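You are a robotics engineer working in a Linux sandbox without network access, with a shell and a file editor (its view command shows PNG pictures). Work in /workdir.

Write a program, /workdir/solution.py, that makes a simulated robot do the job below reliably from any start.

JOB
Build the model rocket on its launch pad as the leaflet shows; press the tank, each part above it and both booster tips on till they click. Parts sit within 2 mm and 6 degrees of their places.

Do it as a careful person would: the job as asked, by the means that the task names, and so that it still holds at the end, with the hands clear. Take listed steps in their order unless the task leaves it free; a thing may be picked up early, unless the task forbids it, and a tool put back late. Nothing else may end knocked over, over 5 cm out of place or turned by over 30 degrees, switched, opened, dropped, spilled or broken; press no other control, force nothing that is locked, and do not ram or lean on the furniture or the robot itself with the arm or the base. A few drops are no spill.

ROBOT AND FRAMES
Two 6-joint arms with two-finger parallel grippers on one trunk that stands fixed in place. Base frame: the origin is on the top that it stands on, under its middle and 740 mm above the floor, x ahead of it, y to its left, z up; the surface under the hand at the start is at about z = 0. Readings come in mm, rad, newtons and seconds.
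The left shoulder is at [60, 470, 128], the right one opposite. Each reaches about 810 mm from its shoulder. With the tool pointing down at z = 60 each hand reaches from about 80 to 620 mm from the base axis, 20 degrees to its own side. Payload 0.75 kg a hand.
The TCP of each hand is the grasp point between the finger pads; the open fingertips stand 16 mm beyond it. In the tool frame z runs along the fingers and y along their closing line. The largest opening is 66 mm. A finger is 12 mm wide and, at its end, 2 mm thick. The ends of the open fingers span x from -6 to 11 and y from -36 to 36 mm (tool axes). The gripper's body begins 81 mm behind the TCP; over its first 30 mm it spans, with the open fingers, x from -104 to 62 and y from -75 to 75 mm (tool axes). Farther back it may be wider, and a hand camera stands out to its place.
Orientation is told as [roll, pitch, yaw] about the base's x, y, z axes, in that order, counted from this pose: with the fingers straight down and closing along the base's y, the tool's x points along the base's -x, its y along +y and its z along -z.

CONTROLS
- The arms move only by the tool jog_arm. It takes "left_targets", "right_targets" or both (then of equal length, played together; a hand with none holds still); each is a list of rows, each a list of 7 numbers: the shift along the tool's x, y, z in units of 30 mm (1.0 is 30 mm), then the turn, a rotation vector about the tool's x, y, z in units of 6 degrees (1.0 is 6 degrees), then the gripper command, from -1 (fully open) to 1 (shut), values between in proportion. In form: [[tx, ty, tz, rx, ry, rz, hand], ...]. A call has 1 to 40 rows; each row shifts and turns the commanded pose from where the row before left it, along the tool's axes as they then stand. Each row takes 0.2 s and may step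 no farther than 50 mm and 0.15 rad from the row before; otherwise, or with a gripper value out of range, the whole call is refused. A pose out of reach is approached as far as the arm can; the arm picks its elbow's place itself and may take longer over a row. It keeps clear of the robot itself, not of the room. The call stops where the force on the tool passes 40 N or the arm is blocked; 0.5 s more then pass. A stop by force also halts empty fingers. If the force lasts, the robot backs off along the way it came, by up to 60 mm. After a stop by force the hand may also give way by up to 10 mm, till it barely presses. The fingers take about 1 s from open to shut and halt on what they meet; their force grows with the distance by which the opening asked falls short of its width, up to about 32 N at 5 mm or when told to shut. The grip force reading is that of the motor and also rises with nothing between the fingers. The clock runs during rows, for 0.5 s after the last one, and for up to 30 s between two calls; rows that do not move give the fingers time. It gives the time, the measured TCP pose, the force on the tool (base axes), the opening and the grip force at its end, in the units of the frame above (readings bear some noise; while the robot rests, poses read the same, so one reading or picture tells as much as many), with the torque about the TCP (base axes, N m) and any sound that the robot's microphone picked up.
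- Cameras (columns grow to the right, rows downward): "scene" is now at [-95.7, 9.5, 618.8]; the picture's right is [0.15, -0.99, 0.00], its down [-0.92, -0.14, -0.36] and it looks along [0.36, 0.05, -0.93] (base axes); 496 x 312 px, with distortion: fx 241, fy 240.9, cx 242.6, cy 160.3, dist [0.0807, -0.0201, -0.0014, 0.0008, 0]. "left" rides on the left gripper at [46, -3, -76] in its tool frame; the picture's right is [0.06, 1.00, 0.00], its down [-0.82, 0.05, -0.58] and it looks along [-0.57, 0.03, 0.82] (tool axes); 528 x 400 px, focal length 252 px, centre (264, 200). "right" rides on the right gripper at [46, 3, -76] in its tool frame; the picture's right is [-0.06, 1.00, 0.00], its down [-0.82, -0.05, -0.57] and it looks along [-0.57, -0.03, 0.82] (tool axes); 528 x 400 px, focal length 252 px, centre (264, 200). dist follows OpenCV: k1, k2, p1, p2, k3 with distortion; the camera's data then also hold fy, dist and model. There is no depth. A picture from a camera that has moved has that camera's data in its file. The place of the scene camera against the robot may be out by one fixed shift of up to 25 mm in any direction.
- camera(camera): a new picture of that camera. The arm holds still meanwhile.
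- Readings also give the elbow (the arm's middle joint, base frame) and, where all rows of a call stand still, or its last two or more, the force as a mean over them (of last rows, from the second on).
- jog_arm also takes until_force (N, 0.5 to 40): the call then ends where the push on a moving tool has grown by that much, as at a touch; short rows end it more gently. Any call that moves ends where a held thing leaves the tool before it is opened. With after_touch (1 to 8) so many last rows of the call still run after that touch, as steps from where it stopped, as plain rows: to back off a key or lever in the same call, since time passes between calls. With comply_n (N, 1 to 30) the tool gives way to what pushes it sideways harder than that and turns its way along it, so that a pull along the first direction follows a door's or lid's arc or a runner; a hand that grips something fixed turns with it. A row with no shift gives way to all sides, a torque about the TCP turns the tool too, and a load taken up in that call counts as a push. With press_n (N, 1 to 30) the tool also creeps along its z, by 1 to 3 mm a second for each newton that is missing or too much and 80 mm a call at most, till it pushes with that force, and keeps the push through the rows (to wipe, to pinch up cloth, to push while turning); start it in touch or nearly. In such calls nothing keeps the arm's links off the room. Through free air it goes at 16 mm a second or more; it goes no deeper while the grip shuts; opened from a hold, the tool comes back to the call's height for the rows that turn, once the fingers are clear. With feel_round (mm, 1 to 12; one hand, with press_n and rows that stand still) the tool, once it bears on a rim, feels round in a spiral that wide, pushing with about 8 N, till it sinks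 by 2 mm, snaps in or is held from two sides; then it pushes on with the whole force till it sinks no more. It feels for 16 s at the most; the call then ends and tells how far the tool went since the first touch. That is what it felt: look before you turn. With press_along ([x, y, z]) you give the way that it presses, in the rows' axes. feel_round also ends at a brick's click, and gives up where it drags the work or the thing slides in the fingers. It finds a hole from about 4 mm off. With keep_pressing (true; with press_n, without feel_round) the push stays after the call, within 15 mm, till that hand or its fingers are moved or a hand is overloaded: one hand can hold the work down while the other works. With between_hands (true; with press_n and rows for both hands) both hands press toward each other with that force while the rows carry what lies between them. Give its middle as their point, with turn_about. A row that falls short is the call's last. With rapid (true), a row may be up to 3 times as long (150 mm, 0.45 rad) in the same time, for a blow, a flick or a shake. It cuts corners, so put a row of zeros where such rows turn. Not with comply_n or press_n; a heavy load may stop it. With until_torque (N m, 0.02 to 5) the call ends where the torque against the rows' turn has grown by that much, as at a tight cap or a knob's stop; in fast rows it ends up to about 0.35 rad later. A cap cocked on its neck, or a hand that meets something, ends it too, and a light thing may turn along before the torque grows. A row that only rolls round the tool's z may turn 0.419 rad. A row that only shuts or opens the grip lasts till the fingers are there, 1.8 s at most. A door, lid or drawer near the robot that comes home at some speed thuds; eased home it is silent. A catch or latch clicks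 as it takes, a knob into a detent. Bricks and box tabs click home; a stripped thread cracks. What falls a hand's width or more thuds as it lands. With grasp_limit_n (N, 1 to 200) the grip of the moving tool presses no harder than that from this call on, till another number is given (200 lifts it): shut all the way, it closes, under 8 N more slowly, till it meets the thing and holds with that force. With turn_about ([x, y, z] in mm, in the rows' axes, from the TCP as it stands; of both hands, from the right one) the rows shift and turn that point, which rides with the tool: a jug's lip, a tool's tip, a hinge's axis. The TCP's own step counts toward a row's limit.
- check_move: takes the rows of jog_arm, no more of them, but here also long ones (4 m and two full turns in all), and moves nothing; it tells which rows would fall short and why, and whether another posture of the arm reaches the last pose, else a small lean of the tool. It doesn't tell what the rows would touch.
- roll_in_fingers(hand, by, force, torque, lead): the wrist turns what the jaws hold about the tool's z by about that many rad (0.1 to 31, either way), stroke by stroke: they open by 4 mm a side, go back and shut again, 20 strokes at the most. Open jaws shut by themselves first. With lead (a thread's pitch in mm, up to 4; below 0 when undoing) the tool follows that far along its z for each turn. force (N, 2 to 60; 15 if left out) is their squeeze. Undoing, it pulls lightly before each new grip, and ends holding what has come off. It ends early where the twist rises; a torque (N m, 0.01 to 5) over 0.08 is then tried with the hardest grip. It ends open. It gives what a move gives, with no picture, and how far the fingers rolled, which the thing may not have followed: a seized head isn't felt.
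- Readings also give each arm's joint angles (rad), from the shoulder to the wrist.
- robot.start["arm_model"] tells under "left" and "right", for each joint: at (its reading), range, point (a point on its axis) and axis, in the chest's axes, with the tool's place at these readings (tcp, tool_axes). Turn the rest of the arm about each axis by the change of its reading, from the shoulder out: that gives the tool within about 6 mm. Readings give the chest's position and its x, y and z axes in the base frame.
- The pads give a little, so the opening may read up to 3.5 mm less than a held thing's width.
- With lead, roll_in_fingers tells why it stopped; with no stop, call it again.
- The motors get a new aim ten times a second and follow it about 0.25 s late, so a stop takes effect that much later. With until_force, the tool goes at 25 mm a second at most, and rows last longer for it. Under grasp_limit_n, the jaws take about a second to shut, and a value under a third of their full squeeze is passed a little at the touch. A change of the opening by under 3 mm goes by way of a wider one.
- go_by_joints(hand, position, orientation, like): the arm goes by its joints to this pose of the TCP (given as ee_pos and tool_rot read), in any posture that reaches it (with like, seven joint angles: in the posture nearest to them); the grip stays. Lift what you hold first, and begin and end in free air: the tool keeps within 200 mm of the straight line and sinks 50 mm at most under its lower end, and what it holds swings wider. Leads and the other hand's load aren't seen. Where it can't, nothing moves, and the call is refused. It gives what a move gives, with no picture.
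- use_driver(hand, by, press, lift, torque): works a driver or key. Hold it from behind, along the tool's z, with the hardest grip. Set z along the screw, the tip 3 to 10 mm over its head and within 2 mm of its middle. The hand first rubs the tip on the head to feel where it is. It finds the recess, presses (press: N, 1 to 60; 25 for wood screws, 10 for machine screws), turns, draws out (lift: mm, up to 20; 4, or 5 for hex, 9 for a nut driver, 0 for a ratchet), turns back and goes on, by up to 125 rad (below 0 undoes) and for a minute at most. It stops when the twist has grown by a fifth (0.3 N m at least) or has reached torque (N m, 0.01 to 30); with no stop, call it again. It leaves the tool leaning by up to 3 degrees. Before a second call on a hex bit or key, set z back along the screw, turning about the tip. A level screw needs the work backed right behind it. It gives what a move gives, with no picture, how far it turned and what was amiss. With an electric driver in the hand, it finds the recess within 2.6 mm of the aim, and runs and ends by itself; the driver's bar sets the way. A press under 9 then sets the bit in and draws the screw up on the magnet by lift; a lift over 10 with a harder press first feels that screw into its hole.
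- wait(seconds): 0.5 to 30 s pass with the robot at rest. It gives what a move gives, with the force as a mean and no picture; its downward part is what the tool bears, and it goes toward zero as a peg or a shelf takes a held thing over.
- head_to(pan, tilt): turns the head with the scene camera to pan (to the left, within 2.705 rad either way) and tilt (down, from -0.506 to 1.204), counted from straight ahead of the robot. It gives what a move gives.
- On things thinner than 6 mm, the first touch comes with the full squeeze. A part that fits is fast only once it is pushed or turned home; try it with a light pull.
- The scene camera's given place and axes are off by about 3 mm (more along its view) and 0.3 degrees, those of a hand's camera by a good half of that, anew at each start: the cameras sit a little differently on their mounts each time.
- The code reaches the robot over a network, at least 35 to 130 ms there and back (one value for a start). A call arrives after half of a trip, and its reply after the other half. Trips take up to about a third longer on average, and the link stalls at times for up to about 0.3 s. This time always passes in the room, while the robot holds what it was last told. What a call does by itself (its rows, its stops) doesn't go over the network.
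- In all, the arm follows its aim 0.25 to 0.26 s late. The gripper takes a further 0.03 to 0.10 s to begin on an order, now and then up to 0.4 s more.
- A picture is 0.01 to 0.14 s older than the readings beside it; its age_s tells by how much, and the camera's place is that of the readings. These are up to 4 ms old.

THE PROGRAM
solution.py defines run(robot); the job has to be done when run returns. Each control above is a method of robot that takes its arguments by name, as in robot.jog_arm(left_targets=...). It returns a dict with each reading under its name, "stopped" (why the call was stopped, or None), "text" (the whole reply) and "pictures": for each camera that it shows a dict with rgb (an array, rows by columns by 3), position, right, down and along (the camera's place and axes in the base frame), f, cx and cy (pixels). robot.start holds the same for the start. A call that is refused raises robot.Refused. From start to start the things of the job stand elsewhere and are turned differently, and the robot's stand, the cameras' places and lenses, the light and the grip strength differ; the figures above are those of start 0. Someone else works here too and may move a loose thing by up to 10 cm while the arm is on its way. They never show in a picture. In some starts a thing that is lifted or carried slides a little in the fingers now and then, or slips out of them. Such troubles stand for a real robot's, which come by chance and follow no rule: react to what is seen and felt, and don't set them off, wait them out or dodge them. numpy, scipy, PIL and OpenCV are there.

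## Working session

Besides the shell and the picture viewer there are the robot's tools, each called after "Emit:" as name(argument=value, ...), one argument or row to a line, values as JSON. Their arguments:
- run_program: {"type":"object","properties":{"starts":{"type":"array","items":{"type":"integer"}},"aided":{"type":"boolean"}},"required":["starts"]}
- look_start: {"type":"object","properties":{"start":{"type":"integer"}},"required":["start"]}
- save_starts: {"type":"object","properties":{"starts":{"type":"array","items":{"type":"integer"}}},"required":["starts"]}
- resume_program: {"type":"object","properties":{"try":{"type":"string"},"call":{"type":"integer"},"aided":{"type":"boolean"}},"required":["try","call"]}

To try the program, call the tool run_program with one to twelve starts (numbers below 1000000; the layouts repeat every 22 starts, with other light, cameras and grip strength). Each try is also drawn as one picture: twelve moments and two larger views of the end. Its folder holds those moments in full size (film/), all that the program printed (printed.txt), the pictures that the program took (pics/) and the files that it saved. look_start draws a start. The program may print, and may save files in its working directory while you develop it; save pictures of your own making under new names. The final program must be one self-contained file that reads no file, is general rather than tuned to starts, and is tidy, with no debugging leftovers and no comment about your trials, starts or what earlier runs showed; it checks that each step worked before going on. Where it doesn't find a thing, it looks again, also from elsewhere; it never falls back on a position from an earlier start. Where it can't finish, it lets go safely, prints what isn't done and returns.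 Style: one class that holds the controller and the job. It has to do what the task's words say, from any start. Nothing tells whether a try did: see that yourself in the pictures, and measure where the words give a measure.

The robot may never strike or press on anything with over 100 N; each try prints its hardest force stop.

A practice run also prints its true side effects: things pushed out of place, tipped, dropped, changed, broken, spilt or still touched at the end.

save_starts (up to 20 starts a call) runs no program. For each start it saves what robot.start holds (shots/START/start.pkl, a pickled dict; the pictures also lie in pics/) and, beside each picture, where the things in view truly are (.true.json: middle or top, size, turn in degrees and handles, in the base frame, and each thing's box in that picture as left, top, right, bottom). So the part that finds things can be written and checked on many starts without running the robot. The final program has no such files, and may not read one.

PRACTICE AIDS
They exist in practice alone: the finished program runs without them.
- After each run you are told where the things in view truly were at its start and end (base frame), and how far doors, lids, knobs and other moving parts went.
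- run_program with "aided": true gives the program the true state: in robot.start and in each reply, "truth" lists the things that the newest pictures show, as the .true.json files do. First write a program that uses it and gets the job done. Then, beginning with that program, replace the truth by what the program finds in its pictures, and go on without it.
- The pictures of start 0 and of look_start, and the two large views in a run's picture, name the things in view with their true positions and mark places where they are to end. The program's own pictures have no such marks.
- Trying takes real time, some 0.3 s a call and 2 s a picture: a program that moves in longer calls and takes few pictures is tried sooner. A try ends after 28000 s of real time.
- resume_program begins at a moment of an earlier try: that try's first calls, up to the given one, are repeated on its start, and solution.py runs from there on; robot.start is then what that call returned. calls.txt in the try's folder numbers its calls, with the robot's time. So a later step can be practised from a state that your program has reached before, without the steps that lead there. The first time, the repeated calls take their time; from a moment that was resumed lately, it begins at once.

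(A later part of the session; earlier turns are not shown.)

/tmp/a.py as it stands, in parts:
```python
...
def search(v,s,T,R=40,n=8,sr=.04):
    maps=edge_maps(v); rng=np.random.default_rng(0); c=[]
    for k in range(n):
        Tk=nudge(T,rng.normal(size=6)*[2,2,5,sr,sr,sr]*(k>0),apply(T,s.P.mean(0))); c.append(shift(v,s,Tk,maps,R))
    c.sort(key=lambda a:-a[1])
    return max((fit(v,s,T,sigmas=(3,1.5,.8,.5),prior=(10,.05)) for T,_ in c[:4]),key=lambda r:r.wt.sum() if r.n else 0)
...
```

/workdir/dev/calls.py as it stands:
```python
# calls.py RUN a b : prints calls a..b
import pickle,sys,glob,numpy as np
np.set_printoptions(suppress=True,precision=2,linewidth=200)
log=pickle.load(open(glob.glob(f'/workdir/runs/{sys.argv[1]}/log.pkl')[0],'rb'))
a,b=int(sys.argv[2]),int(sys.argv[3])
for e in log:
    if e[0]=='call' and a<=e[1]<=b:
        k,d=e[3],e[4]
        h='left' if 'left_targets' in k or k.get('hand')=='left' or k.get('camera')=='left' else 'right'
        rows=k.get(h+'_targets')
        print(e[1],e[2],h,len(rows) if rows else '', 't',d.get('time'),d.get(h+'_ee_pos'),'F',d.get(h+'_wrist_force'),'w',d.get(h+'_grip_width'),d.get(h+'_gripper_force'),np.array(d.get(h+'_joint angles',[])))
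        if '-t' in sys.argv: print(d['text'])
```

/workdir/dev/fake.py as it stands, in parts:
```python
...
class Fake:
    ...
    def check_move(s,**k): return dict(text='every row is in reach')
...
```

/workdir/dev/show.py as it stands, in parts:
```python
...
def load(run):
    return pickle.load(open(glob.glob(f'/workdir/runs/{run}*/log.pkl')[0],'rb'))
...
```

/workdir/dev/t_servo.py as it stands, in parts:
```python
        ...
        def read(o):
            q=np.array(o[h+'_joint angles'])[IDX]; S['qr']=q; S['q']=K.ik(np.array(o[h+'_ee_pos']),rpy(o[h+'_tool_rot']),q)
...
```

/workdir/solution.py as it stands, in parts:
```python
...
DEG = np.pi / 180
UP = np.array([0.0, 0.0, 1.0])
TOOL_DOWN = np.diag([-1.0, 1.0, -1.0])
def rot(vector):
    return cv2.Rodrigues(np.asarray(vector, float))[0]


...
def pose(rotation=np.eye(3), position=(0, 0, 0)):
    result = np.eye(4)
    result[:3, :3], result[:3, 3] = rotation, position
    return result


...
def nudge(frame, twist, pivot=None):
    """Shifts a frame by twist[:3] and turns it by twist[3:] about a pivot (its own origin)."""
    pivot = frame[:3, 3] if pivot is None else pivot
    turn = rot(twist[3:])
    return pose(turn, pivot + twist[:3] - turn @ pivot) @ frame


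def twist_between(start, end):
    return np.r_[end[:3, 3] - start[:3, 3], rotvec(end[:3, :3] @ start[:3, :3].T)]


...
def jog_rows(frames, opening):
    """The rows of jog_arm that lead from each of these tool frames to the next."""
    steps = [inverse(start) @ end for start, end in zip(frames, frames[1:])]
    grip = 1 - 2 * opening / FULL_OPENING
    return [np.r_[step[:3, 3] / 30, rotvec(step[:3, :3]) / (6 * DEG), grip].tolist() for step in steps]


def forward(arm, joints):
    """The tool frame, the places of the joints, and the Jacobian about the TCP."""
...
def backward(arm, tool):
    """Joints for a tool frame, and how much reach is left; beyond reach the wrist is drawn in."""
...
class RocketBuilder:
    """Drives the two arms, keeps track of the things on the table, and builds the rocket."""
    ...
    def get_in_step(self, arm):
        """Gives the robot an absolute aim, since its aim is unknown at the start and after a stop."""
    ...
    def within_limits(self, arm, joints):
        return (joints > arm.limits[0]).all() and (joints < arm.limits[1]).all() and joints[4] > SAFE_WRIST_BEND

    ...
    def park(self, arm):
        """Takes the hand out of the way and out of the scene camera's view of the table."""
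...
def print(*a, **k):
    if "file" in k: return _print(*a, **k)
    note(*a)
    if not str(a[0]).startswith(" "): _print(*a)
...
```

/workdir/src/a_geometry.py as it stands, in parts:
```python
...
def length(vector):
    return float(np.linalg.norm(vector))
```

```bash
cd /workdir; sed -n '101,137p;203,236p' runs/015_start28/trace.txt | cut -c1-200; cd dev; python show.py 015_start28 $(grep "grip fin" ../runs/015_start28/trace.txt | sed 's/^\[\([0-9]*\).*/\1/' | awk '$1>150 && $1<345' | sed -n '2p;3p;8p;9p;10p;11p')
```

```text
[145 t245] plan fin right cost 5.6 at [33. 87.  5.] lean -20  1.9s
[148 t254]   locate r rack True [ 61.1 160.   -0.1   0.1   0.2  -2.2] moved 4.9 inn [ 2.4  7.1 -4.6 -0.7  0.4  0.3] 0.73/266/0.96 best 0.73 0.4s
[148 t254]   locate r fin True [34.2 92.   4.7  0.2  0.2 -2.7] moved 0.3 inn [ 0.4  0.4 -0.3  0.4  0.  -0.5] 0.66/26/1.00 best 0.66 0.1s
[153 t259]   locate r fin True [34.2 92.6  4.7  0.2  0.2 -2.9] moved 0.6 inn [ 0.6  0.4 -0.5 -0.   0.2 -0.2] 0.81/125/1.00 best 0.81 0.3s
[154 t261]   settle 2.5 1 [-0.9 -0.3  0.1] bias [ 3.  2. -4. -1.  7.  2.]
[155 t262]   settle 1.5 1 [-0.  -0.8  0.1] bias [ 3.  4. -8. -0.  8.  3.]
[156 t262]   locate r fin True [34.7 92.6  4.8  0.2  0.2 -2.8] moved 0.5 inn [ 0.3 -0.3  0.7 -0.1 -0.2  0. ] 0.77/132/1.00 best 0.77 0.3s
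[163 t271]   grip fin True w 3.6 hold [ 0.7  0.6 -3.3] axis [-20.    0.3] chg [ 1.5 -0.  -1.5] [ 0.4  0.3 -0.1] 0.70/45/1.00 0.71/48/1.00
[163 t271]   locate r pad True [147.2 -94.4   0.4  -0.1   0.1 -97.4] moved 2.2 inn [ 2.3 -1.   0.9  0.2  0.2 -0.6] 0.80/317/0.98 best 0.80 0.3s
[166 t275]   settle 1.5 2 [0.6 0.3 0.1] bias [ 3.  2. -4.  1.  8.  4.]
[167 t275]   grip fin True w 3.6 hold [ 1.4  1.  -4.7] axis [-20.7  -0.8] chg [ 1.2  1.5 -1.3] [-1.6  0.8 -0.9] 0.70/48/1.00 0.76/54/0.91
[167 t275]   locate r pad True [147.1 -94.5   0.4  -0.2   0.1 -97.5] moved 0.2 inn [-0.2 -0.5 -0.3 -0.   0.3 -0.1] 0.81/250/0.99 best 0.81 0.2s
[167 t275]  enter fin [0. 0. 0.]
[168 t277]   settle 0.8 1 [0.6 0.3 0.8] bias [ 3.  2. -2.  1.  6.  4.]
[169 t278]   ins fin 0 [-0.5  0.2 56.1] [0.1 0.3 0.2] [-1.6, -2.0, 2.3]
[170 t279]   ins fin 0 [ 0.6  0.4 54.2] [-0.1  0.1 -0.4] [1.0, -1.0, 3.0]
[171 t280]   ins fin 0 [-0.1  1.5 54.2] [ 0.4 -0.1  0.3] [1.0, 0.1, 7.7]
[172 t281]   ins fin 0 [-0.1  1.8 54.1] [ 0.4  0.  -0.2] [0.3, -0.2, 7.9]
[173 t282]   ins fin 6 [-0.1  1.3 54.1] [ 0.2  0.1 -0.5] [0.7, 1.1, 4.8]
[174 t283]   ins fin 0 [ 0.   0.8 54.2] [ 0.1  0.1 -0.4] [1.1, 0.9, 7.9]
[174 t283]  slide fin False 54.2
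[176 t285]   settle 1.5 1 [-0.5 -0.2  0.5] bias [ 3.  1. -1.  1.  3.  4.]
[177 t285]   grip fin True w 3.6 hold [ 1.5  0.7 -4.2] axis [-20.9  -0. ] chg [ 0.2 -1.2  0.5] [1.2 0.2 0.8] 0.84/53/1.00 0.84/55/1.00
[177 t285]   locate r pad True [147.1 -94.8   0.4  -0.2   0.1 -97.7] moved 0.3 inn [-0.1 -0.3 -0.1  0.1  0.1 -0.2] 0.82/274/1.00 best 0.82 0.3s
[177 t285]  enter fin [0. 0. 0.]
[180 t290]   settle 0.8 3 [ 0.  -0.3 -1.4] bias [ 1. -2. -2.  1.  2.  3.]
[181 t291]   ins fin 0 [ 1.4  1.1 55.9] [ 0.3 -0.2 -0. ] [3.0, 9.7, -0.1]
[182 t292]   ins fin 0 [ 0.1 -0.5 55.8] [-0.1  0.2 -0.3] [1.2, 1.8, 0.5]
[183 t293]   ins fin 0 [ 1.2  0.8 53.9] [ 0.3 -0.2 -0. ] [0.7, 0.2, 3.9]
[184 t294]   ins fin 0 [ 1.1  1.1 53.7] [ 0.2 -0.1 -0.6] [0.7, -3.2, 2.9]
[185 t295]   ins fin 0 [ 0.7  1.3 53.8] [ 0.5 -0.2  0.1] [1.9, 1.1, 6.8]
[186 t296]   ins fin 6 [-0.2 -2.3 52.1] [-0.4 -0.1  0.4] [-0.5, -0.6, -0.2]
[187 t297]   ins fin 0 [ 0.2 -2.8 51.7] [-0.7 -0.1  0.4] [-1.1, -0.7, 3.9]
[188 t298]   ins fin 0 [ 0.5 -2.5 46.2] [-0.9 -0.1  0.3] [0.3, 1.6, 3.7]
[189 t300] ! jog_arm stopped in row 7 (right hand): the force on the tool passed its limit at 50 N (the readings are from after the stop); the commanded pose is now the measured one ['stopped in row 7
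[190 t301] Setback: the right arm stopped short.
[196 t313]   grip fin True w 3.6 hold [ 1.5  0.2 -4.4] axis [-20.7  -0.9] chg [-0.  -0.4 -0.2] [-0.3 -0.2  1.5] 0.70/45/1.00 0.73/52/0.76
[296 t455] plan fin right cost 12.7 at [273. -33.   0.] lean 10  0.4s
[299 t461]   locate r fin True [273.8 -31.3  -0.    0.   -0.   60. ] moved 2.2 inn [ 0.9  3.5 -0.4  0.3 -0.   0.3] 0.88/141/1.00 best 0.88 0.3s
[302 t464]   locate r fin True [273.8 -31.3   0.    0.   -0.   59.9] moved 0.1 inn [-0.1 -0.   0.8  0.1 -0.1 -0.2] 0.89/133/1.00 best 0.89 0.3s
[303 t465]   settle 2.5 1 [-0.1  0.4 -0.2] bias [-0. -1.  2.  0. -2.  3.]
[304 t467]   settle 1.5 1 [-0.3 -0.9 -0.8] bias [-0. -1.  0.  1. -2.  2.]
[305 t467]   locate r fin True [273.9 -31.2   0.1   0.   -0.1  60. ] moved 0.2 inn [ 0.3  0.1  1.3 -0.  -0.2  0.2] 0.87/122/1.00 best 0.87 0.3s
[310 t477]   grip fin True w 3.8 hold [-1.   0.6 -2.2] axis [-0.1 -0. ] chg [-0.3 -0.1  0.8] [-0.   0.2 -0.1] 0.85/60/1.00 0.85/59/1.00
[310 t477]   locate r pad True [147.8 -94.9   0.4  -0.2   0.2 -98.1] moved 1.2 inn [ 2.8 -0.2 -0.2 -0.2  0.   0.3] 0.81/333/1.00 best 0.81 0.3s
[312 t480]   settle 1.5 1 [-0.9  1.   0.4] bias [-1.  2. -3. -0.  5.  3.]
[313 t480]   grip fin True w 3.8 hold [-1.   0.6 -2.2] axis [-0.   0.1] chg [-0.1 -0.1 -0. ] [ 0.1 -0.1 -0.1] 0.85/61/1.00 0.84/59/1.00
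[313 t480]   locate r pad True [147.9 -94.9   0.4  -0.2   0.2 -98.1] moved 0.1 inn [ 0.2  0.  -0.4  0.   0.   0.2] 0.76/329/1.00 best 0.76 0.2s
[313 t480]  enter fin [0. 0. 0.]
[314 t482]   settle 0.8 1 [0.5 0.1 0.6] bias [-2.  3. -4.  2.  6. -3.]
[315 t483]   ins fin 0 [ 1.   0.2 56.3] [ 0.2 -0.2 -0.2] [-0.2, 0.6, 3.5]
[316 t484]   ins fin 0 [-0.7 -1.3 52.7] [-0.5  0.2 -0.2] [-1.0, -3.0, 1.5]
[317 t485]   ins fin 0 [-0.1  0.4 52.2] [-0.   0.1  0. ] [0.5, 9.0, -0.1]
[318 t486]   ins fin 0 [-0.   0.1 51.3] [0.1 0.2 0. ] [1.4, 8.9, 0.8]
[319 t487]   ins fin 0 [ 0.1 -1.  48.7] [ 0.  -0.   0.2] [-1.0, -3.7, 0.9]
[320 t488]   ins fin 0 [ 0.1 -0.4 43.9] [0.1 0.1 0.1] [-0.7, 0.2, 3.4]
[323 t492]   ins fin 0 [-1.  -1.6 13.5] [0.2 0.2 0.3] [-0.5, -4.2, -2.3]
[323 t492]  slide fin False 13.5
[326 t496]   settle 1.5 2 [ 0.1  0.2 -0.4] bias [-1.  1. -5. -1.  0.  2.]
[327 t496]   grip fin False w 3.8 hold [-1.   0.6 -2.2] axis [-0.   0.1] chg [0. 0. 0.] [0. 0. 0.] 0.50/37/0.56 0.54/52/0.56
[327 t496]  set_down fin
[331 t508] ! jog_arm stopped in row 3 (right hand): the force on the tool passed its limit at 41 N (the readings are from after the stop); the commanded pose is now the measured one ['stopped in row 3
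[332 t509] Setback: the right arm stopped short.
[338 t521]   grip fin False w 3.9 hold [-1.   0.6 -2.2] axis [-0.   0.1] chg [0. 0. 0.] [0. 0. 0.] 0.41/29/0.53 0.43/31/0.56
[338 t521]  set_down fin
[345 t538] ! jog_arm stopped in row 3 (right hand): the force on the tool passed its limit at 40 N (the readings are from after the stop); the commanded pose is now the measured one ['stopped in row 3
[346 t538] Setback: the right arm stopped short.
[352 t551]   grip fin False w 3.9 hold [-1.   0.6 -2.2] axis [-0.   0.1] chg [0. 0. 0.] [0. 0. 0.] 0.27/19/0.28 0.37/25/0.21
[352 t551]  set_down fin
[359 t565]   settle 2 5 [3.8 6.9 8.6] bias [-15.  13.  18. -11.   1.  -4.]
[364 t572] Setback: the fin is not in the fingers as it was.
```

View /workdir/pics/show.png

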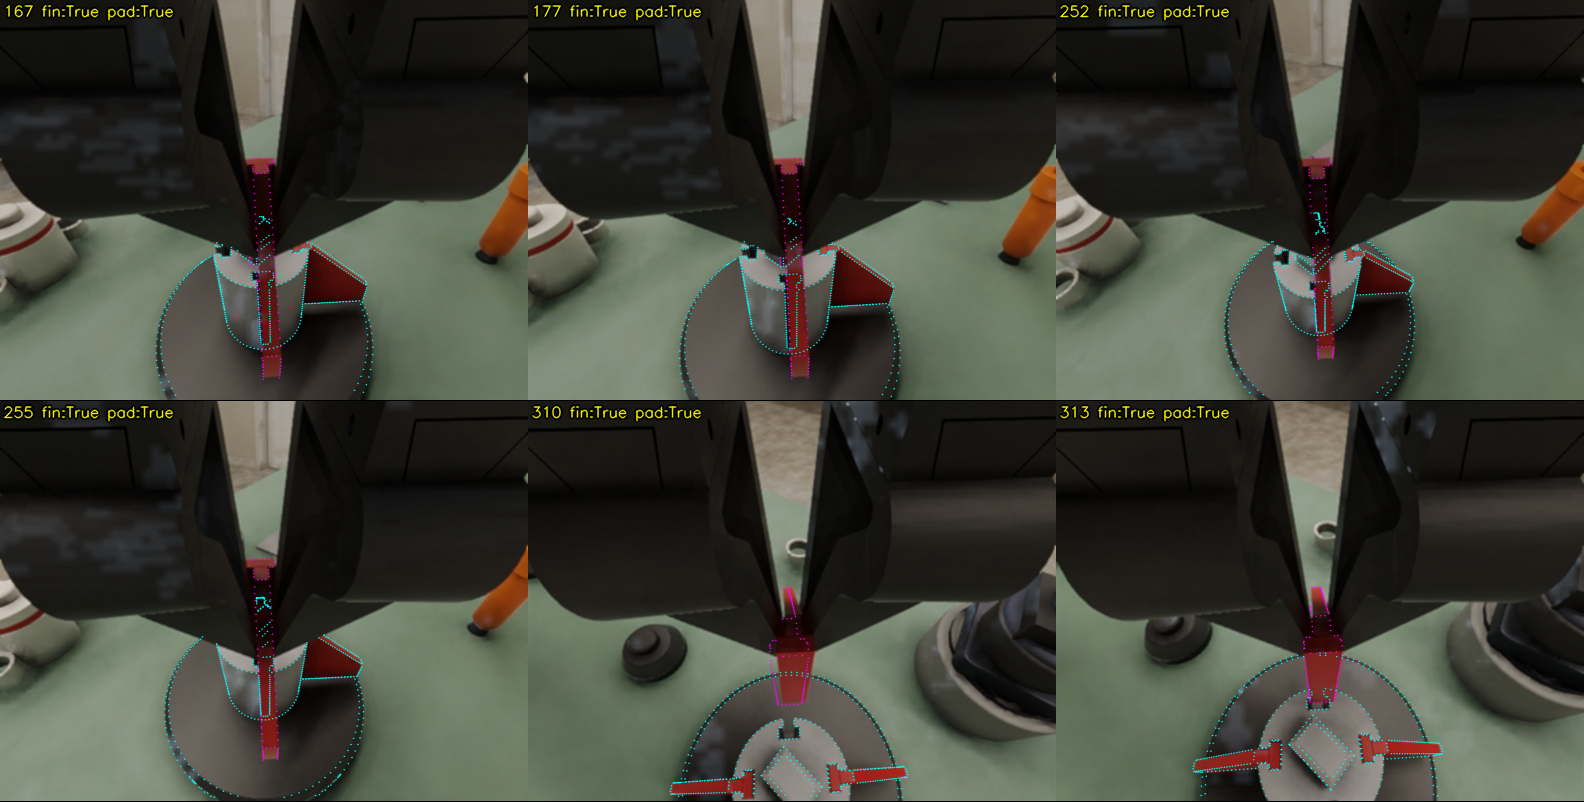

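```bash
cd /workdir; grep -n "Setback\|plan\|!\|check_move\|set_down\|seek\|====" runs/015_start19/trace.txt | sed -n 15,52p | cut -c1-200; echo; sed -n 1,60p runs/015_start18/trace.txt | grep -v "  ins\|  settle" | cut -c1-200
```

```text
15:[8 t10] plan tail right cost 0.1 at [ 321. -299.    0.] lean 0  0.1s
19:[19 t40] plan tail right cost 0.0 at [ 321. -299.    0.] lean 0  0.1s
43:[50 t75] ==== step 1 fin cpu 18
44:[53 t81] plan fin right cost 3.0 at [37. 98.  5.] lean 10  4.1s
45:[54 t81]   check_move right hand would fall short: row 27, 28, 29, 30, 31, 32, 33, 34 (row 27: the arm would meet the robot's body; short by 11.0 mm and 0.017 rad; another posture of the arm reache
46:[55 t81]   check_move right hand would fall short: row 27, 28, 29, 30, 31, 32, 33, 34 (row 27: the arm would meet the robot's body; short by 14.0 mm and 0.017 rad; another posture of the arm reache
47:[56 t81]   check_move right hand would fall short: row 27, 28, 29, 30, 31, 32, 33, 34, 35 (row 27: the arm would meet the robot's body; short by 13.0 mm and 0.017 rad; another posture of the arm re
48:[57 t81]   check_move right hand would fall short: row 27, 28, 29, 30, 31, 32, 33, 34 (row 27: the arm would meet the robot's body; short by 9.0 mm and 0.017 rad; another posture of the arm reaches
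49:[58 t81]   check_move right hand would fall short: row 29, 30, 31, 32, 33, 34, 35, 36, 37 (row 29: the arm would meet the robot's body; short by 7.0 mm and 0.017 rad; another posture of the arm rea
50:[59 t81]   check_move right hand would fall short: row 27, 28, 29, 30, 31, 32, 33 (row 27: the arm would meet the robot's body; short by 22.0 mm and 0.035 rad; another posture of the arm reaches th
51:[60 t81]   check_move right hand would fall short: row 25, 26, 27, 28, 29, 30 (row 25: the arm would meet the robot's body; short by 27.0 mm and 0.052 rad; another posture of the arm reaches the la
52:[61 t94] ! jog_arm None ["right hand out of reach, approached as far as the arm can: row 26 (row 26: the arm would meet the robot's body; short by 30.0 mm and 0.052 rad)"]
53:[62 t95] Setback: the right arm stopped short.
54:[69 t104] plan fin right cost 3.0 at [37. 98.  5.] lean 10  4.4s
55:[70 t104]   check_move right hand would fall short: row 27, 28, 29, 30, 31, 32, 33, 34 (row 27: the arm would meet the robot's body; short by 12.0 mm and 0.017 rad; another posture of the arm reach
56:[71 t104]   check_move right hand would fall short: row 27, 28, 29, 30, 31, 32, 33, 34 (row 27: the arm would meet the robot's body; short by 14.0 mm and 0.017 rad; another posture of the arm reach
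57:[72 t104]   check_move right hand would fall short: row 27, 28, 29, 30, 31, 32, 33, 34, 35 (row 27: the arm would meet the robot's body; short by 14.0 mm and 0.017 rad; another posture of the arm r
58:[73 t104]   check_move right hand would fall short: row 27, 28, 29, 30, 31, 32, 33, 34 (row 27: the arm would meet the robot's body; short by 9.0 mm and 0.017 rad; another posture of the arm reache
59:[74 t104]   check_move right hand would fall short: row 29, 30, 31, 32, 33, 34, 35, 36, 37 (row 29: the arm would meet the robot's body; short by 7.0 mm and 0.017 rad; another posture of the arm re
60:[75 t104]   check_move right hand would fall short: row 28, 29, 30, 31, 32, 33, 34 (row 28: the arm would meet the robot's body; short by 23.0 mm and 0.035 rad; another posture of the arm reaches t
61:[76 t104]   check_move right hand would fall short: row 25, 26, 27, 28, 29, 30 (row 25: the arm would meet the robot's body; short by 26.0 mm and 0.052 rad; another posture of the arm reaches the l
62:[77 t118] ! jog_arm None ["right hand out of reach, approached as far as the arm can: row 26 (row 26: the arm would meet the robot's body; short by 28.0 mm and 0.052 rad)"]
63:[78 t119] Setback: the right arm stopped short.
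64:[85 t128] plan fin right cost 3.0 at [37. 98.  5.] lean 10  4.9s
65:[86 t128]   check_move right hand would fall short: row 27, 28, 29, 30, 31, 32, 33, 34 (row 27: the arm would meet the robot's body; short by 10.0 mm and 0.017 rad; another posture of the arm reach
66:[87 t128]   check_move right hand would fall short: row 27, 28, 29, 30, 31, 32, 33, 34 (row 27: the arm would meet the robot's body; short by 14.0 mm and 0.017 rad; another posture of the arm reach
67:[88 t128]   check_move right hand would fall short: row 27, 28, 29, 30, 31, 32, 33, 34, 35 (row 27: the arm would meet the robot's body; short by 13.0 mm and 0.017 rad; another posture of the arm r
68:[89 t128]   check_move right hand would fall short: row 27, 28, 29, 30, 31, 32, 33, 34 (row 27: the arm would meet the robot's body; short by 9.0 mm and 0.017 rad; another posture of the arm reache
69:[90 t128]   check_move right hand would fall short: row 29, 30, 31, 32, 33, 34, 35, 36, 37 (row 29: the arm would meet the robot's body; short by 7.0 mm and 0.017 rad; another posture of the arm re
70:[91 t128]   check_move right hand would fall short: row 27, 28, 29, 30, 31, 32, 33 (row 27: the arm would meet the robot's body; short by 21.0 mm and 0.035 rad; another posture of the arm reaches t
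71:[92 t128]   check_move right hand would fall short: row 25, 26, 27, 28, 29, 30 (row 25: the arm would meet the robot's body; short by 25.0 mm and 0.052 rad; another posture of the arm reaches the l
72:[93 t142] ! jog_arm None ["right hand out of reach, approached as far as the arm can: row 26 (row 26: the arm would meet the robot's body; short by 28.0 mm and 0.052 rad)"]
73:[94 t142] Setback: the right arm stopped short.
74:[101 t152] plan fin right cost 3.0 at [37. 98.  5.] lean 10  4.6s
75:[102 t152]   check_move right hand would fall short: row 27, 28, 29, 30, 31, 32, 33, 34 (row 27: the arm would meet the robot's body; short by 10.0 mm and 0.017 rad; another posture of the arm reac
76:[103 t152]   check_move right hand would fall short: row 27, 28, 29, 30, 31, 32, 33, 34 (row 27: the arm would meet the robot's body; short by 12.0 mm and 0.017 rad; another posture of the arm reac
77:[104 t152]   check_move right hand would fall short: row 27, 28, 29, 30, 31, 32, 33, 34, 35 (row 27: the arm would meet the robot's body; short by 12.0 mm and 0.017 rad; another posture of the arm 
78:[105 t152]   check_move right hand would fall short: row 27, 28, 29, 30, 31, 32, 33, 34 (row 27: the arm would meet the robot's body; short by 7.0 mm and 0.017 rad; another posture of the arm reach

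[3 t3] ==== step 0 tail cpu 1
[8 t11]  seek leaflet lost [-904.    0.  132.] -> [504.  45. 132.] yaw 0
[8 t11]  seek pad lost [-1000.     0.    18.] -> [142. -11.  18.] yaw 0
[8 t11]  seek tank lost [-1000.     0.    34.] -> [300.  54.  34.] yaw 60
[8 t11]  seek rack lost [-1000.     0.     2.] -> [ 96. 191.   2.] yaw 16
[8 t11]  seek stand lost [-1000.     0.    18.] -> [ 233. -245.   18.] yaw 144
[8 t11]  seek tail lost [-1000.     0.    36.] -> [230. 190.  36.] yaw 0
[8 t11]  seek booster lost [-1000.     0.    48.] -> [315. 161.  48.] yaw 0
[8 t11]  seek booster lost [-1000.     0.    48.] -> [184. 207.  48.] yaw 0
[8 t11]  seek upper stage lost [-1000.     0.    24.] -> [ 161. -367.   24.] yaw 0
[8 t11]  seek nose lost [-1000.     0.    24.] -> [ 302. -280.   24.] yaw 0
[8 t11]  seek adapter lost [-1000.     0.    16.] -> [  43. -255.   16.] yaw 0
[8 t11]  seek tip lost [-1000.     0.    15.] -> [ 291. -168.   15.] yaw 0
[8 t11]  seek tip lost [-1000.     0.    15.] -> [347. 227.  15.] yaw 0
[8 t11] plan tail left cost 0.2 at [230. 190.   0.] lean 0  0.1s
[11 t24]   locate l pad True [142.3   1.9  -0.   -0.   -0.  -88.6] moved 12.5 inn [ 0.   0.   4.2 -1.7 -0.  -0. ] 0.67/199/1.00 0.67/197/1.00 0.69/202/1.00 0.68/200/1.00 0.69/201/1.00 best 0.81 1.3s
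[14 t29]   locate l pad True [142.9   2.2   0.   -0.    0.  -88.4] moved 0.6 inn [ 0.5  0.3 -0.3  0.   0.2  0.1] 0.80/244/1.00 best 0.80 0.4s
[17 t35]   locate l pad True [142.6   1.9  -0.   -0.    0.  -88.4] moved 0.4 inn [-0.1 -0.2  0.4 -0.   0.   0. ] 0.76/238/1.00 best 0.76 0.3s
[19 t41] plan tail left cost 0.1 at [230. 190.   0.] lean 0  0.1s
[22 t45]   locate l tail False [229.5 190.4   0.    0.    0.    0. ] moved 0.0 inn None 0.32/87/0.59 0.46/112/0.61 0.46/125/0.55 0.46/118/0.58 0.49/136/0.60  2.1s
[25 t50]   locate l tail False [229.5 190.4   0.    0.    0.    0. ] moved 0.0 inn None 0.49/117/0.85 0.43/103/0.81 0.50/122/0.91 0.46/112/0.82 0.39/101/0.79  2.0s
[28 t56]   locate l tail False [229.5 190.4   0.    0.    0.    0. ] moved 0.0 inn None 0.37/136/0.05 0.47/188/0.65 0.47/184/0.73 0.45/178/0.79 0.44/165/0.69  2.4s
[31 t64]   locate l tail False [229.5 190.4   0.    0.    0.    0. ] moved 0.0 inn None 0.39/125/0.84 0.41/120/0.87 0.38/112/0.83 0.36/101/0.84 0.39/145/0.57  2.3s
[31 t64] Setback: the tail is not to be seen.
[34 t70]  seek tail lost [230. 190.  36.] -> [216. 255.  36.] yaw 0
[34 t70] plan tail left cost 0.2 at [216. 255.   0.] lean 0  0.1s
[37 t76]   locate l tail False [215.9 254.6   0.    0.    0.    0. ] moved 0.0 inn None 0.40/160/0.59 0.41/152/0.61 0.46/180/0.70 0.45/165/0.57 0.48/187/0.71  2.7s
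[40 t81]   locate l tail False [215.9 254.6   0.    0.    0.    0. ] moved 0.0 inn None 0.46/184/0.69 0.45/170/0.68 0.46/183/0.70 0.48/190/0.66 0.48/191/0.77  2.4s
[43 t88]   locate l tail False [215.9 254.6   0.    0.    0.    0. ] moved 0.0 inn None 0.39/155/0.76 0.38/96/0.57 0.48/189/0.80 0.46/184/0.84 0.49/195/0.80  2.1s
[46 t96]   locate l tail False [215.9 254.6   0.    0.    0.    0. ] moved 0.0 inn None 0.41/163/0.55 0.36/133/0.78 0.40/160/0.86 0.38/140/0.80 0.41/151/0.61  2.3s
[46 t96] Setback: the tail is not to be seen.
[49 t104]  seek tail lost [216. 255.  36.] -> [290.   0.  36.] yaw 0
[49 t104] plan tail right cost 0.3 at [290.   0.   0.] lean 0  0.2s
[52 t111]   locate r pad True [143.9  -1.3  -0.   -0.    0.  -89.1] moved 3.4 inn [  3.  -12.3  -3.8  -1.3   0.8  -2.2] 0.75/231/1.00 best 0.75 0.4s
[55 t115]   locate r pad True [144.8  -0.9   0.   -0.1   0.  -89.3] moved 1.0 inn [-1.1  2.5 -0.8 -0.1  0.7 -0.2] 0.73/228/1.00 best 0.73 0.4s
[58 t121]   locate r pad True [146.4   0.4  -0.   -0.   -0.  -89.3] moved 2.1 inn [ 0.4  1.1  1.5  0.3  0.7 -0.4] 0.77/227/1.00 best 0.77 0.4s
[60 t128] plan tail left cost 0.3 at [290.   0.   0.] lean 0  0.2s
[63 t133]   locate l tail False [290.   0.   0.   0.   0.   0.] moved 0.0 inn None  0.2s
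[66 t136]   locate l tail False [290.   0.   0.   0.   0.   0.] moved 0.0 inn None  0.2s
[69 t140]   locate l tail False [290.   0.   0.   0.   0.   0.] moved 0.0 inn None  0.3s
[72 t146]   locate l tail False [290.   0.   0.   0.   0.   0.] moved 0.0 inn None  0.2s
[72 t146] Setback: the tail is not to be seen.
[75 t153]  seek tail lost [290.   0.  36.] -> [90.  0. 36.] yaw 0
[75 t153] plan tail right cost 8.3 at [90.  0.  0.] lean 0 regrip 1.1s
[78 t160]   locate r tail False [90.  0.  0.  0.  0.  0.] moved 0.0 inn None  0.2s
[81 t162]   locate r tail False [90.  0.  0.  0.  0.  0.] moved 0.0 inn None  0.2s
[84 t167]   locate r tail False [90.  0.  0.  0.  0.  0.] moved 0.0 inn None  0.2s
[87 t173]   locate r tail False [90.  0.  0.  0.  0.  0.] moved 0.0 inn None  0.2s
[87 t173] Setback: the tail is not to be seen.
[90 t179]  seek tail lost [90.  0. 36.] -> [290. 180.  36.] yaw 0
[90 t179] plan tail left cost 0.3 at [290. 180.   0.] lean 0  0.1s
[93 t183]   locate l tail False [290. 180.   0.   0.   0.   0.] moved 0.0 inn None 0.41/150/0.82 0.39/155/0.80 0.40/136/0.75 0.39/155/0.80 0.41/160/0.76  2.2s
[96 t188]   locate l tail False [290. 180.   0.   0.   0.   0.] moved 0.0 inn None 0.45/149/0.73 0.37/146/0.98 0.37/145/0.93 0.53/175/0.65 0.49/161/0.65  2.6s
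[99 t195]   locate l tail False [290. 180.   0.   0.   0.   0.] moved 0.0 inn None 0.45/179/0.70 0.36/144/0.78 0.44/175/0.70 0.45/180/0.60 0.50/200/0.51  2.2s
[102 t203]   locate l tail False [290. 180.   0.   0.   0.   0.] moved 0.0 inn None 0.40/67/0.49 0.40/156/0.57 0.37/89/0.77 0.38/134/0.65 0.38/79/0.71  2.2s
[102 t203] Setback: the tail is not to be seen.
[105 t209]  seek tail lost [290. 180.  36.] -> [ 90. 180.  36.] yaw 0
[105 t209] plan tail left cost 2.2 at [ 90. 180.   0.] lean -10  0.3s
[108 t215]   locate l tail False [ 90. 180.   0.   0.   0.   0.] moved 0.0 inn None 0.28/101/0.60 0.30/105/0.58 0.29/102/0.64 0.29/93/0.60 0.30/94/0.65  1.8s
[111 t219]   locate l tail False [ 90. 180.   0.   0.   0.   0.] moved 0.0 inn None 0.40/160/0.68 0.40/158/0.66 0.39/146/0.73 0.45/179/0.70 0.41/154/0.68  2.3s
```

```bash
cd /workdir; grep -n "Setback\|plan\|!\|set_down\|seek\|====\|grip fin" runs/015_start19/trace.txt | sed -n 26,66p | cut -c1-170; cd dev; python calls.py 015_start19 61 61;  python calls.py 015_start19 77 77; python calls.py 015_start14 176 176;python calls.py 015_start14 188 188; python calls.py 015_start14 203 203; grep -n "plan\|!" ../runs/015_start14/trace.txt | tail -26 | cut -c1-200
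```

```text
73:[94 t142] Setback: the right arm stopped short.
74:[101 t152] plan fin right cost 3.0 at [37. 98.  5.] lean 10  4.6s
82:[109 t166] ! jog_arm None ["right hand out of reach, approached as far as the arm can: row 26 (row 26: the arm would meet the robot's body; short by 29.0 mm and 0.052 
83:[110 t166] Setback: the right arm stopped short.
84:[117 t175] plan fin right cost 3.0 at [37. 98.  5.] lean 10  4.4s
87:[120 t186] Setback: the fin stands otherwise than was planned for.
88:[123 t192] plan fin left cost 3.2 at [ 30. 112.   5.] lean 10  4.1s
92:[134 t218] plan fin left cost 5.1 at [ 28. 111.   5.] lean -20  6.6s
99:[148 t245]   grip fin True w 3.6 hold [ 0.5  1.  -0.3] axis [-19.7   0. ] chg [ 0.8  1.2 -0.3] [-0.3  0.4 -0.6] 0.84/53/1.00 0.84/56/1.00
102:[151 t248]   grip fin True w 3.6 hold [ 0.5  0.9 -0.3] axis [-19.7   0.1] chg [ 0.  -0.1 -0. ] [ 0.1 -0.   0.1] 0.86/55/1.00 0.83/53/1.00
117:[165 t264] ==== step 2 fin cpu 82
118:[168 t271] plan fin left cost 5.1 at [ 33. 204.   5.] lean 10  2.8s
125:[182 t293]   grip fin True w 3.8 hold [-0.8  0.5 -2. ] axis [9.9 0.4] chg [ 0.3 -0.3 -1.2] [0.2 0.1 1.2] 0.86/80/0.99 0.87/80/0.99
128:[186 t297]   grip fin True w 3.8 hold [-0.7  0.5 -1.8] axis [9.4 1.1] chg [ 0.5 -0.7  0.1] [ 0.9  0.5 -1. ] 0.82/75/0.95 0.83/75/0.95
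144:[205 t317] ==== step 3 fin cpu 90
145:[208 t324] plan fin left cost 5.6 at [ 32. 157.   5.] lean -20  1.8s
152:[222 t354]   grip fin True w 3.8 hold [-0.8  0.8 -1.9] axis [9.9 0.1] chg [ 0.2  0.3 -1.1] [ 0.  -0.1  0.2] 0.88/69/0.96 0.88/69/0.96
155:[225 t357]   grip fin True w 3.8 hold [-1.   0.5 -1.7] axis [10.1  0.3] chg [-0.2 -0.2  0.3] [ 0.  -0.1  1.1] 0.87/79/0.98 0.86/79/0.98
169:[242 t376] ==== step 4 fin cpu 97
170:[245 t385] plan fin left cost 9.8 at [ 34. 249.   5.] lean 0  0.4s
178:[261 t404]  set_down fin
180:[270 t418] Setback: the fin needs another grip to reach its seat.
181:[273 t422] plan fin left cost 9.8 at [347. 210.   0.] lean -10 regrip 0.3s
187:[284 t434]  set_down fin
189:[292 t444] Setback: the fin needs another grip to reach its seat.
190:[295 t448] plan fin left cost 9.7 at [344. 210.   0.] lean -10 regrip 0.3s
196:[306 t461]  set_down fin
198:[314 t471] Setback: the fin needs another grip to reach its seat.
199:[317 t475] plan fin left cost 9.7 at [345. 209.   0.] lean -10 regrip 0.3s
205:[328 t486]  set_down fin
207:[336 t496] Setback: the fin needs another grip to reach its seat.
208:[339 t500] plan fin left cost 9.7 at [342. 213.   0.] lean -10 regrip 0.4s
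214:[350 t513]  set_down fin
216:[358 t523] Setback: the fin needs another grip to reach its seat.
217:[361 t527] plan fin left cost 9.7 at [344. 211.   0.] lean -10 regrip 0.3s
223:[372 t539]  set_down fin
225:[380 t549] Setback: the fin needs another grip to reach its seat.
226:[383 t553] plan fin left cost 9.8 at [346. 209.   0.] lean -10 regrip 0.3s
232:[394 t565]  set_down fin
234:[402 t575] Setback: the fin needs another grip to reach its seat.
235:[405 t579] plan fin left cost 9.9 at [343. 212.   0.] lean -10 regrip 0.3s
61 jog_arm right 40 t 94.3 [7.6, -27.5, 383.3] F [5.3, -12.3, -11.1] w 64.1 0.0 [ 1.99  0.48  0.    0.51 -0.87  2.07  1.06]
77 jog_arm right 40 t 117.9 [8.1, -30.1, 384.5] F [5.6, -10.4, -7.6] w 64.1 0.0 [ 2.    0.48  0.    0.52 -0.88  2.08  1.06]
176 jog_arm left 13 t 278.6 [111.1, 332.2, 86.5] F [0.3, -2.0, 5.4] w 65.7 0.2 [ 0.72 -0.36  0.    2.53  0.37  1.36  0.59]
188 jog_arm left 13 t 299.2 [101.8, 332.9, 93.6] F [1.5, -0.5, 4.1] w 65.9 0.0 [ 0.67 -0.3   0.    2.52  0.43  1.46 -2.61]
203 jog_arm left 32 t 322.0 [102.7, 333.6, 96.1] F [0.3, -2.1, 3.2] w 66.1 0.1 [ 0.59 -0.17  0.    2.48  0.46  1.55 -2.71]
130:[180 t283] plan fin left cost 15.5 at [ 84. 339.   5.] lean -40 regrip 0.6s
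134:[188 t299] ! jog_arm None ["left hand out of reach, approached as far as the arm can: row 13 (row 13: the arm would meet the robot's body; short by 6.0 mm and 0.0 rad)"]
136:[192 t308] plan fin left cost 15.8 at [ 83. 339.   5.] lean 30 regrip 0.6s
145:[203 t322] ! jog_arm None ["left hand out of reach, approached as far as the arm can: row 32 (row 32: the arm would meet the robot's body; short by 9.0 mm and 0.0 rad)"]
147:[207 t330] plan fin left cost 17.1 at [ 83. 339.   5.] lean -60 regrip 0.5s
156:[218 t345] ! jog_arm None ["left hand out of reach, approached as far as the arm can: row 17 (row 17: the arm would meet the robot's body; short by 10.0 mm and 0.0 rad)"]
158:[222 t354] plan fin left cost 17.8 at [ 83. 339.   5.] lean 30 regrip 0.5s
161:[229 t363] ! jog_arm None ["left hand out of reach, approached as far as the arm can: row 14 (row 14: the arm would meet the robot's body; short by 7.0 mm and 0.0 rad)"]
163:[233 t368] plan fin left cost 20.1 at [ 83. 339.   5.] lean -60 regrip 0.6s
172:[244 t382] ! jog_arm None ["left hand out of reach, approached as far as the arm can: row 17 (row 17: the arm would meet the robot's body; short by 12.0 mm and 0.0 rad)"]
174:[248 t390] plan fin left cost 21.0 at [ 83. 339.   5.] lean -40 regrip 0.5s
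177:[255 t403] ! jog_arm None ["left hand out of reach, approached as far as the arm can: row 14 (row 14: the arm would meet the robot's body; short by 10.0 mm and 0.0 rad)"]
179:[259 t411] plan fin left cost 21.7 at [ 83. 339.   5.] lean 30 regrip 0.5s
182:[268 t426] ! jog_arm None ["left hand out of reach, approached as far as the arm can: row 1 (row 1: the arm would meet the robot's body; short by 3.0 mm and 0.0 rad)"]
184:[273 t436] plan fin left cost 23.2 at [ 83. 339.   5.] lean -60 regrip 0.4s
186:[280 t453] ! jog_arm None ["left hand out of reach, approached as far as the arm can: row 34 (row 34: the arm would meet the robot's body; short by 5.0 mm and 0.0 rad)"]
188:[284 t458] plan fin left cost 23.2 at [ 83. 339.   5.] lean -60 regrip 0.4s
197:[295 t472] ! jog_arm None ["left hand out of reach, approached as far as the arm can: row 16 (row 16: the arm would meet the robot's body; short by 3.0 mm and 0.0 rad)"]
199:[299 t480] plan fin left cost 24.0 at [ 83. 339.   5.] lean -40 regrip 0.4s
202:[308 t493] ! jog_arm None ["left hand out of reach, approached as far as the arm can: row 2 (row 2: the arm would meet the robot's body; short by 4.0 mm and 0.0 rad)"]
204:[313 t503] plan fin left cost 24.0 at [ 83. 339.   5.] lean -40 regrip 0.5s
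207:[320 t516] ! jog_arm None ["left hand out of reach, approached as far as the arm can: row 14 (row 14: the arm would meet the robot's body; short by 5.0 mm and 0.0 rad)"]
209:[324 t524] plan fin left cost 26.2 at [ 83. 339.   5.] lean -60 regrip 0.5s
211:[331 t541] ! jog_arm None ["left hand out of reach, approached as far as the arm can: row 34 (row 34: the arm would meet the robot's body; short by 10.0 mm and 0.0 rad)"]
213:[335 t546] plan fin left cost 26.3 at [ 83. 339.   5.] lean -60 regrip 0.5s
222:[346 t560] ! jog_arm None ["left hand out of reach, approached as far as the arm can: row 17 (row 17: the arm would meet the robot's body; short by 12.0 mm and 0.0 rad)"]
```

```bash
cd /workdir/dev; cat > probe_guard.py <<'E'

def run(robot):
    import pickle, re
    b = RocketBuilder(robot)
    for arm in b.arms: b.get_in_step(arm)
    for arm in b.arms: b.park(arm)
    out = []; rng = np.random.default_rng(1)
    def probe(tag, arm, far, near, n=30, opening=66):
        j0, (j1, spare) = backward(arm, arm.command)[0], backward(arm, far)
        if spare < 5 or not b.within_limits(arm, j1): return
        lead = [forward(arm, j)[0] for j in np.linspace(j0, j1, 40 - n + 1)[1:]]
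        tw = twist_between(far, near); line = [nudge(far, tw * (i + 1) / n) for i in range(n)]
        text = robot.check_move(**{f"{arm.hand}_targets": jog_rows([arm.command] + lead + line, opening)})["text"]
        m = re.search(r"row (\d+): ([^;]*); short by ([\d.]+)", text)
        k = int(m.group(1)) if m else None
        out.append(dict(tag=tag, hand=arm.hand, far=far, near=near, n=n, k=None if k is None else k - (40 - n), why=m and m.group(2), short=m and float(m.group(3)), opening=opening, text=text[:300]))
    arm = b.arms[0]
    def radial(tag, theta, z, yaw, lean=0, tilt=0, opening=66):
        d = np.array([np.cos(theta), np.sin(theta), 0]); R = rot(UP * yaw) @ rot((0, -lean, 0)) @ rot((tilt, 0, 0)) @ TOOL_DOWN
        c = np.r_[arm.shoulder[:2], z]
        probe(tag, arm, pose(R, c + 270 * d), pose(R, c + 90 * d), opening=opening)
    for z in (20, 45, 70, 100, 130, 170):
        for yaw in range(-165, 166, 15): radial(("yaw", z, yaw), -60 * DEG, z, (yaw - 60) * DEG)
    for theta in range(-150, 31, 10):
        for z in (20, 50):
            for yaw in (0, 90): radial(("theta", z, theta, yaw), theta * DEG, z, (yaw + theta) * DEG)
    for yaw in (90, 60): radial(("shut", yaw), -60 * DEG, 45, (yaw - 60) * DEG, opening=10)
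    for i in range(600):
        th = rng.uniform(-140, 10) * DEG
        radial(("rand",), th, rng.uniform(15, 130), th + rng.uniform(-170, 170) * DEG, rng.uniform(-35, 60) * DEG, 0)
    arm = b.arms[1]
    for i in range(500):
        R = rot(UP * (90 + rng.uniform(-150, 150)) * DEG) @ rot((0, -rng.uniform(-30, 50) * DEG, 0)) @ TOOL_DOWN
        y, z = rng.uniform(-120, 200), rng.choice([rng.uniform(15, 130), rng.uniform(130, 420)])
        probe(("mast",), arm, pose(R, (190, y, z)), pose(R, (-110, y, z)))
    pickle.dump((out, [dict(shoulder=a.shoulder, lengths=a.lengths, limits=a.limits) for a in b.arms]), open("guard.pkl", "wb"))
    print(len(out))
E
cat ../src/*.py probe_guard.py > ../solution.py
```

```text
(no output)
```

Emit:
run_program(
  starts=[0],
)

```text
start 0: the program ran to its end; ended at 75 s after 1054 calls; force stops 0; side effects: none; picture: runs/016_start0/film.png
truly, at the start (base frame, mm): launch pad middle [139.0, -16.0, 18.0], turned -91.0 degrees; tail section middle [155.0, -255.0, 36.0], turned -50.0 degrees; fin middle [77.0, 248.0, 32.0], turned -1.0 degrees; fin middle [76.0, 202.0, 32.0], turned -1.0 degrees; fin middle [76.0, 156.0, 32.0], turned -1.0 degrees; fin middle [75.0, 110.0, 32.0], turned -1.0 degrees; booster middle [252.0, 135.0, 48.0], turned 26.0 degrees; booster middle [-43.0, 296.0, 48.0], turned -6.0 degrees; fuel tank middle [27.0, -206.0, 34.0], turned -91.0 degrees; booster tip middle [317.0, 248.0, 15.0], turned -132.0 degrees; booster tip middle [318.0, 155.0, 15.0], turned -142.0 degrees; stage adapter middle [305.0, -47.0, 16.0], turned -56.0 degrees; upper stage middle [243.0, -130.0, 25.0], turned 90.0 degrees; nose cone middle [167.0, -378.0, 24.0], turned 14.0 degrees; leaflet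 middle [489.0, 84.0, 133.0], turned -91.0 degrees; booster stand middle [244.0, 245.0, 18.0], turned -90.0 degrees
truly, at the end (base frame, mm): launch pad middle [139.0, -16.0, 18.0], turned -91.0 degrees; tail section middle [155.0, -255.0, 36.0], turned -50.0 degrees; fin middle [77.0, 248.0, 32.0], turned -1.0 degrees; fin middle [76.0, 202.0, 32.0], turned -1.0 degrees; fin middle [76.0, 156.0, 32.0], turned -1.0 degrees; fin middle [75.0, 110.0, 32.0], turned -1.0 degrees; booster middle [252.0, 135.0, 48.0], turned 26.0 degrees; booster middle [-43.0, 296.0, 48.0], turned -6.0 degrees; fuel tank middle [27.0, -206.0, 34.0], turned -91.0 degrees; booster tip middle [317.0, 248.0, 15.0], turned -132.0 degrees; booster tip middle [318.0, 155.0, 15.0], turned -142.0 degrees; stage adapter middle [305.0, -47.0, 16.0], turned -56.0 degrees; upper stage middle [243.0, -130.0, 25.0], turned 90.0 degrees; nose cone middle [167.0, -378.0, 24.0], turned 14.0 degrees; booster stand middle [244.0, 245.0, 18.0], turned -90.0 degrees; fin rack middle [75.0, 179.0, 8.0], turned -91.0 degrees
1048
```

```bash
cd /workdir/dev; cat > guard.py <<'E'
from util import *
import collections
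out,arms=pickle.load(open('/workdir/runs/016_start0/guard.pkl','rb'))
for o in out:
    if o['k'] is not None and o['k']>=1:
        tw=twist_between(o['far'],o['near']); L=length(tw[:3])
        o['T']=nudge(o['far'],tw*(o['k']/o['n']-min(o['short'],L/o['n']+3)/L))
E
python - <<'E'
exec(open('guard.py').read())
print(arms); print(collections.Counter((o['tag'][0],o['why'], None if o['k'] is None else o['k']>=1) for o in out))
S=arms[0]['shoulder']
def r(o): return '   -' if 'T' not in o else '%3.0f%s'%(length(o['T'][:2,3]-S[:2]),' ' if 'body' in o['why'] else 'j')
print('yaw ',*['%4d'%y for y in range(-165,166,15)])
for z in (20,45,70,100,130,170):
    d={o['tag'][2]:o for o in out if o['tag'][:2]==('yaw',z)}
    print('%4d'%z,*[r(d[y]) if y in d else '    ' for y in range(-165,166,15)])
print('theta ',*['%4d'%y for y in range(-150,31,10)])
for z in (20,50):
  for yaw in (0,90):
    d={o['tag'][2]:o for o in out if o['tag'][:2]==('theta',z) and o['tag'][3]==yaw}
    print('%3d%3d'%(z,yaw),*[r(d[y]) if y in d else '    ' for y in range(-150,31,10)])
print([r(o) for o in out if o['tag'][0]=='shut'])
print([ (o['k'],o['short']) for o in out[:30]])
E
```

```text
[{'shoulder': array([ 59.9, 470. , 127.9]), 'lengths': [305.8450588124647, 300.00269998785006, 199.73617599223223], 'limits': array([[-3.  , -1.77,  0.08, -3.  , -1.78, -3.  ],
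       [ 3.  ,  1.17,  3.06,  3.  ,  2.15,  3.  ]])}, {'shoulder': array([  59.9, -470. ,  127.9]), 'lengths': [305.8372116012046, 300.0756737891294, 199.75720262358496], 'limits': array([[-3.  , -1.77,  0.08, -3.  , -1.78, -3.  ],
       [ 3.  ,  1.17,  3.06,  3.  ,  2.15,  3.  ]])}]
Counter({('rand', "the arm would meet the robot's body", True): 536, ('mast', "the arm would meet the robot's body", True): 214, ('yaw', "the arm would meet the robot's body", True): 96, ('theta', "the arm would meet the robot's body", True): 76, ('yaw', None, None): 42, ('rand', None, None): 38, ('mast', None, None): 35, ('rand', 'joint 1 at its end (1 is at the shoulder)', True): 7, ('shut', "the arm would meet the robot's body", True): 2, ('mast', 'joint 5 at its end (1 is at the shoulder)', True): 2})
yaw  -165 -150 -135 -120 -105  -90  -75  -60  -45  -30  -15    0   15   30   45   60   75   90  105  120  135  150  165
  20 161  163  174  177  174  175  179  175  162  150  138  138  150  165  173  178  173  173  178  173  160  150  157 
  45 144  159  168  174  172  173  175  168  153  147  136  132  143  156  168  173  168  168  173  168  150  147  139 
  70 135  147  155  161  160  162  162  154  142  136  125  126  136  148  156  161  161  161  161  150  138  135  126 
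 100 125  134  139  146  146  147  147  142  134  124  117  120  131  138  143  144  144  144  144  136  125  117  109 
 130    -    -    -    -    -  93   95   94     -    -    -    -    -    -    -    -  93     -    -    -    -    -    -
 170    -    -    -    -    -    -    -    -    -    -    -    -    -    -    -    -    -    -    -    -    -    -    -
theta  -150 -140 -130 -120 -110 -100  -90  -80  -70  -60  -50  -40  -30  -20  -10    0   10   20   30
 20  0 226  201  168  138  134  137  137  133  137  138  138  136  136  138  138  138  139  139  132 
 20 90 239  193  178  176  177  175  172  168  168  173  177  179  179  177  173  172  175  178  179 
 50  0 224  197  158  132  127  129  130  126  126  130  130  126  126  130  127  127  130  130  126 
 50 90 235  179  172  173  173  172  168  165  165  168  172  173  172  172  168  169  172  174  173 
['168 ', '173 ']
[(19, 5.0), (19, 7.0), (17, 6.0), (16, 3.0), (17, 6.0), (17, 7.0), (16, 5.0), (17, 7.0), (19, 6.0), (21, 6.0), (23, 6.0), (23, 6.0), (21, 6.0), (18, 3.0), (17, 5.0), (16, 4.0), (17, 5.0), (17, 5.0), (16, 4.0), (17, 5.0), (19, 4.0), (21, 6.0), (20, 7.0), (22, 6.0), (19, 3.0), (18, 6.0), (17, 6.0), (17, 4.0), (17, 5.0), (17, 7.0)]
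```

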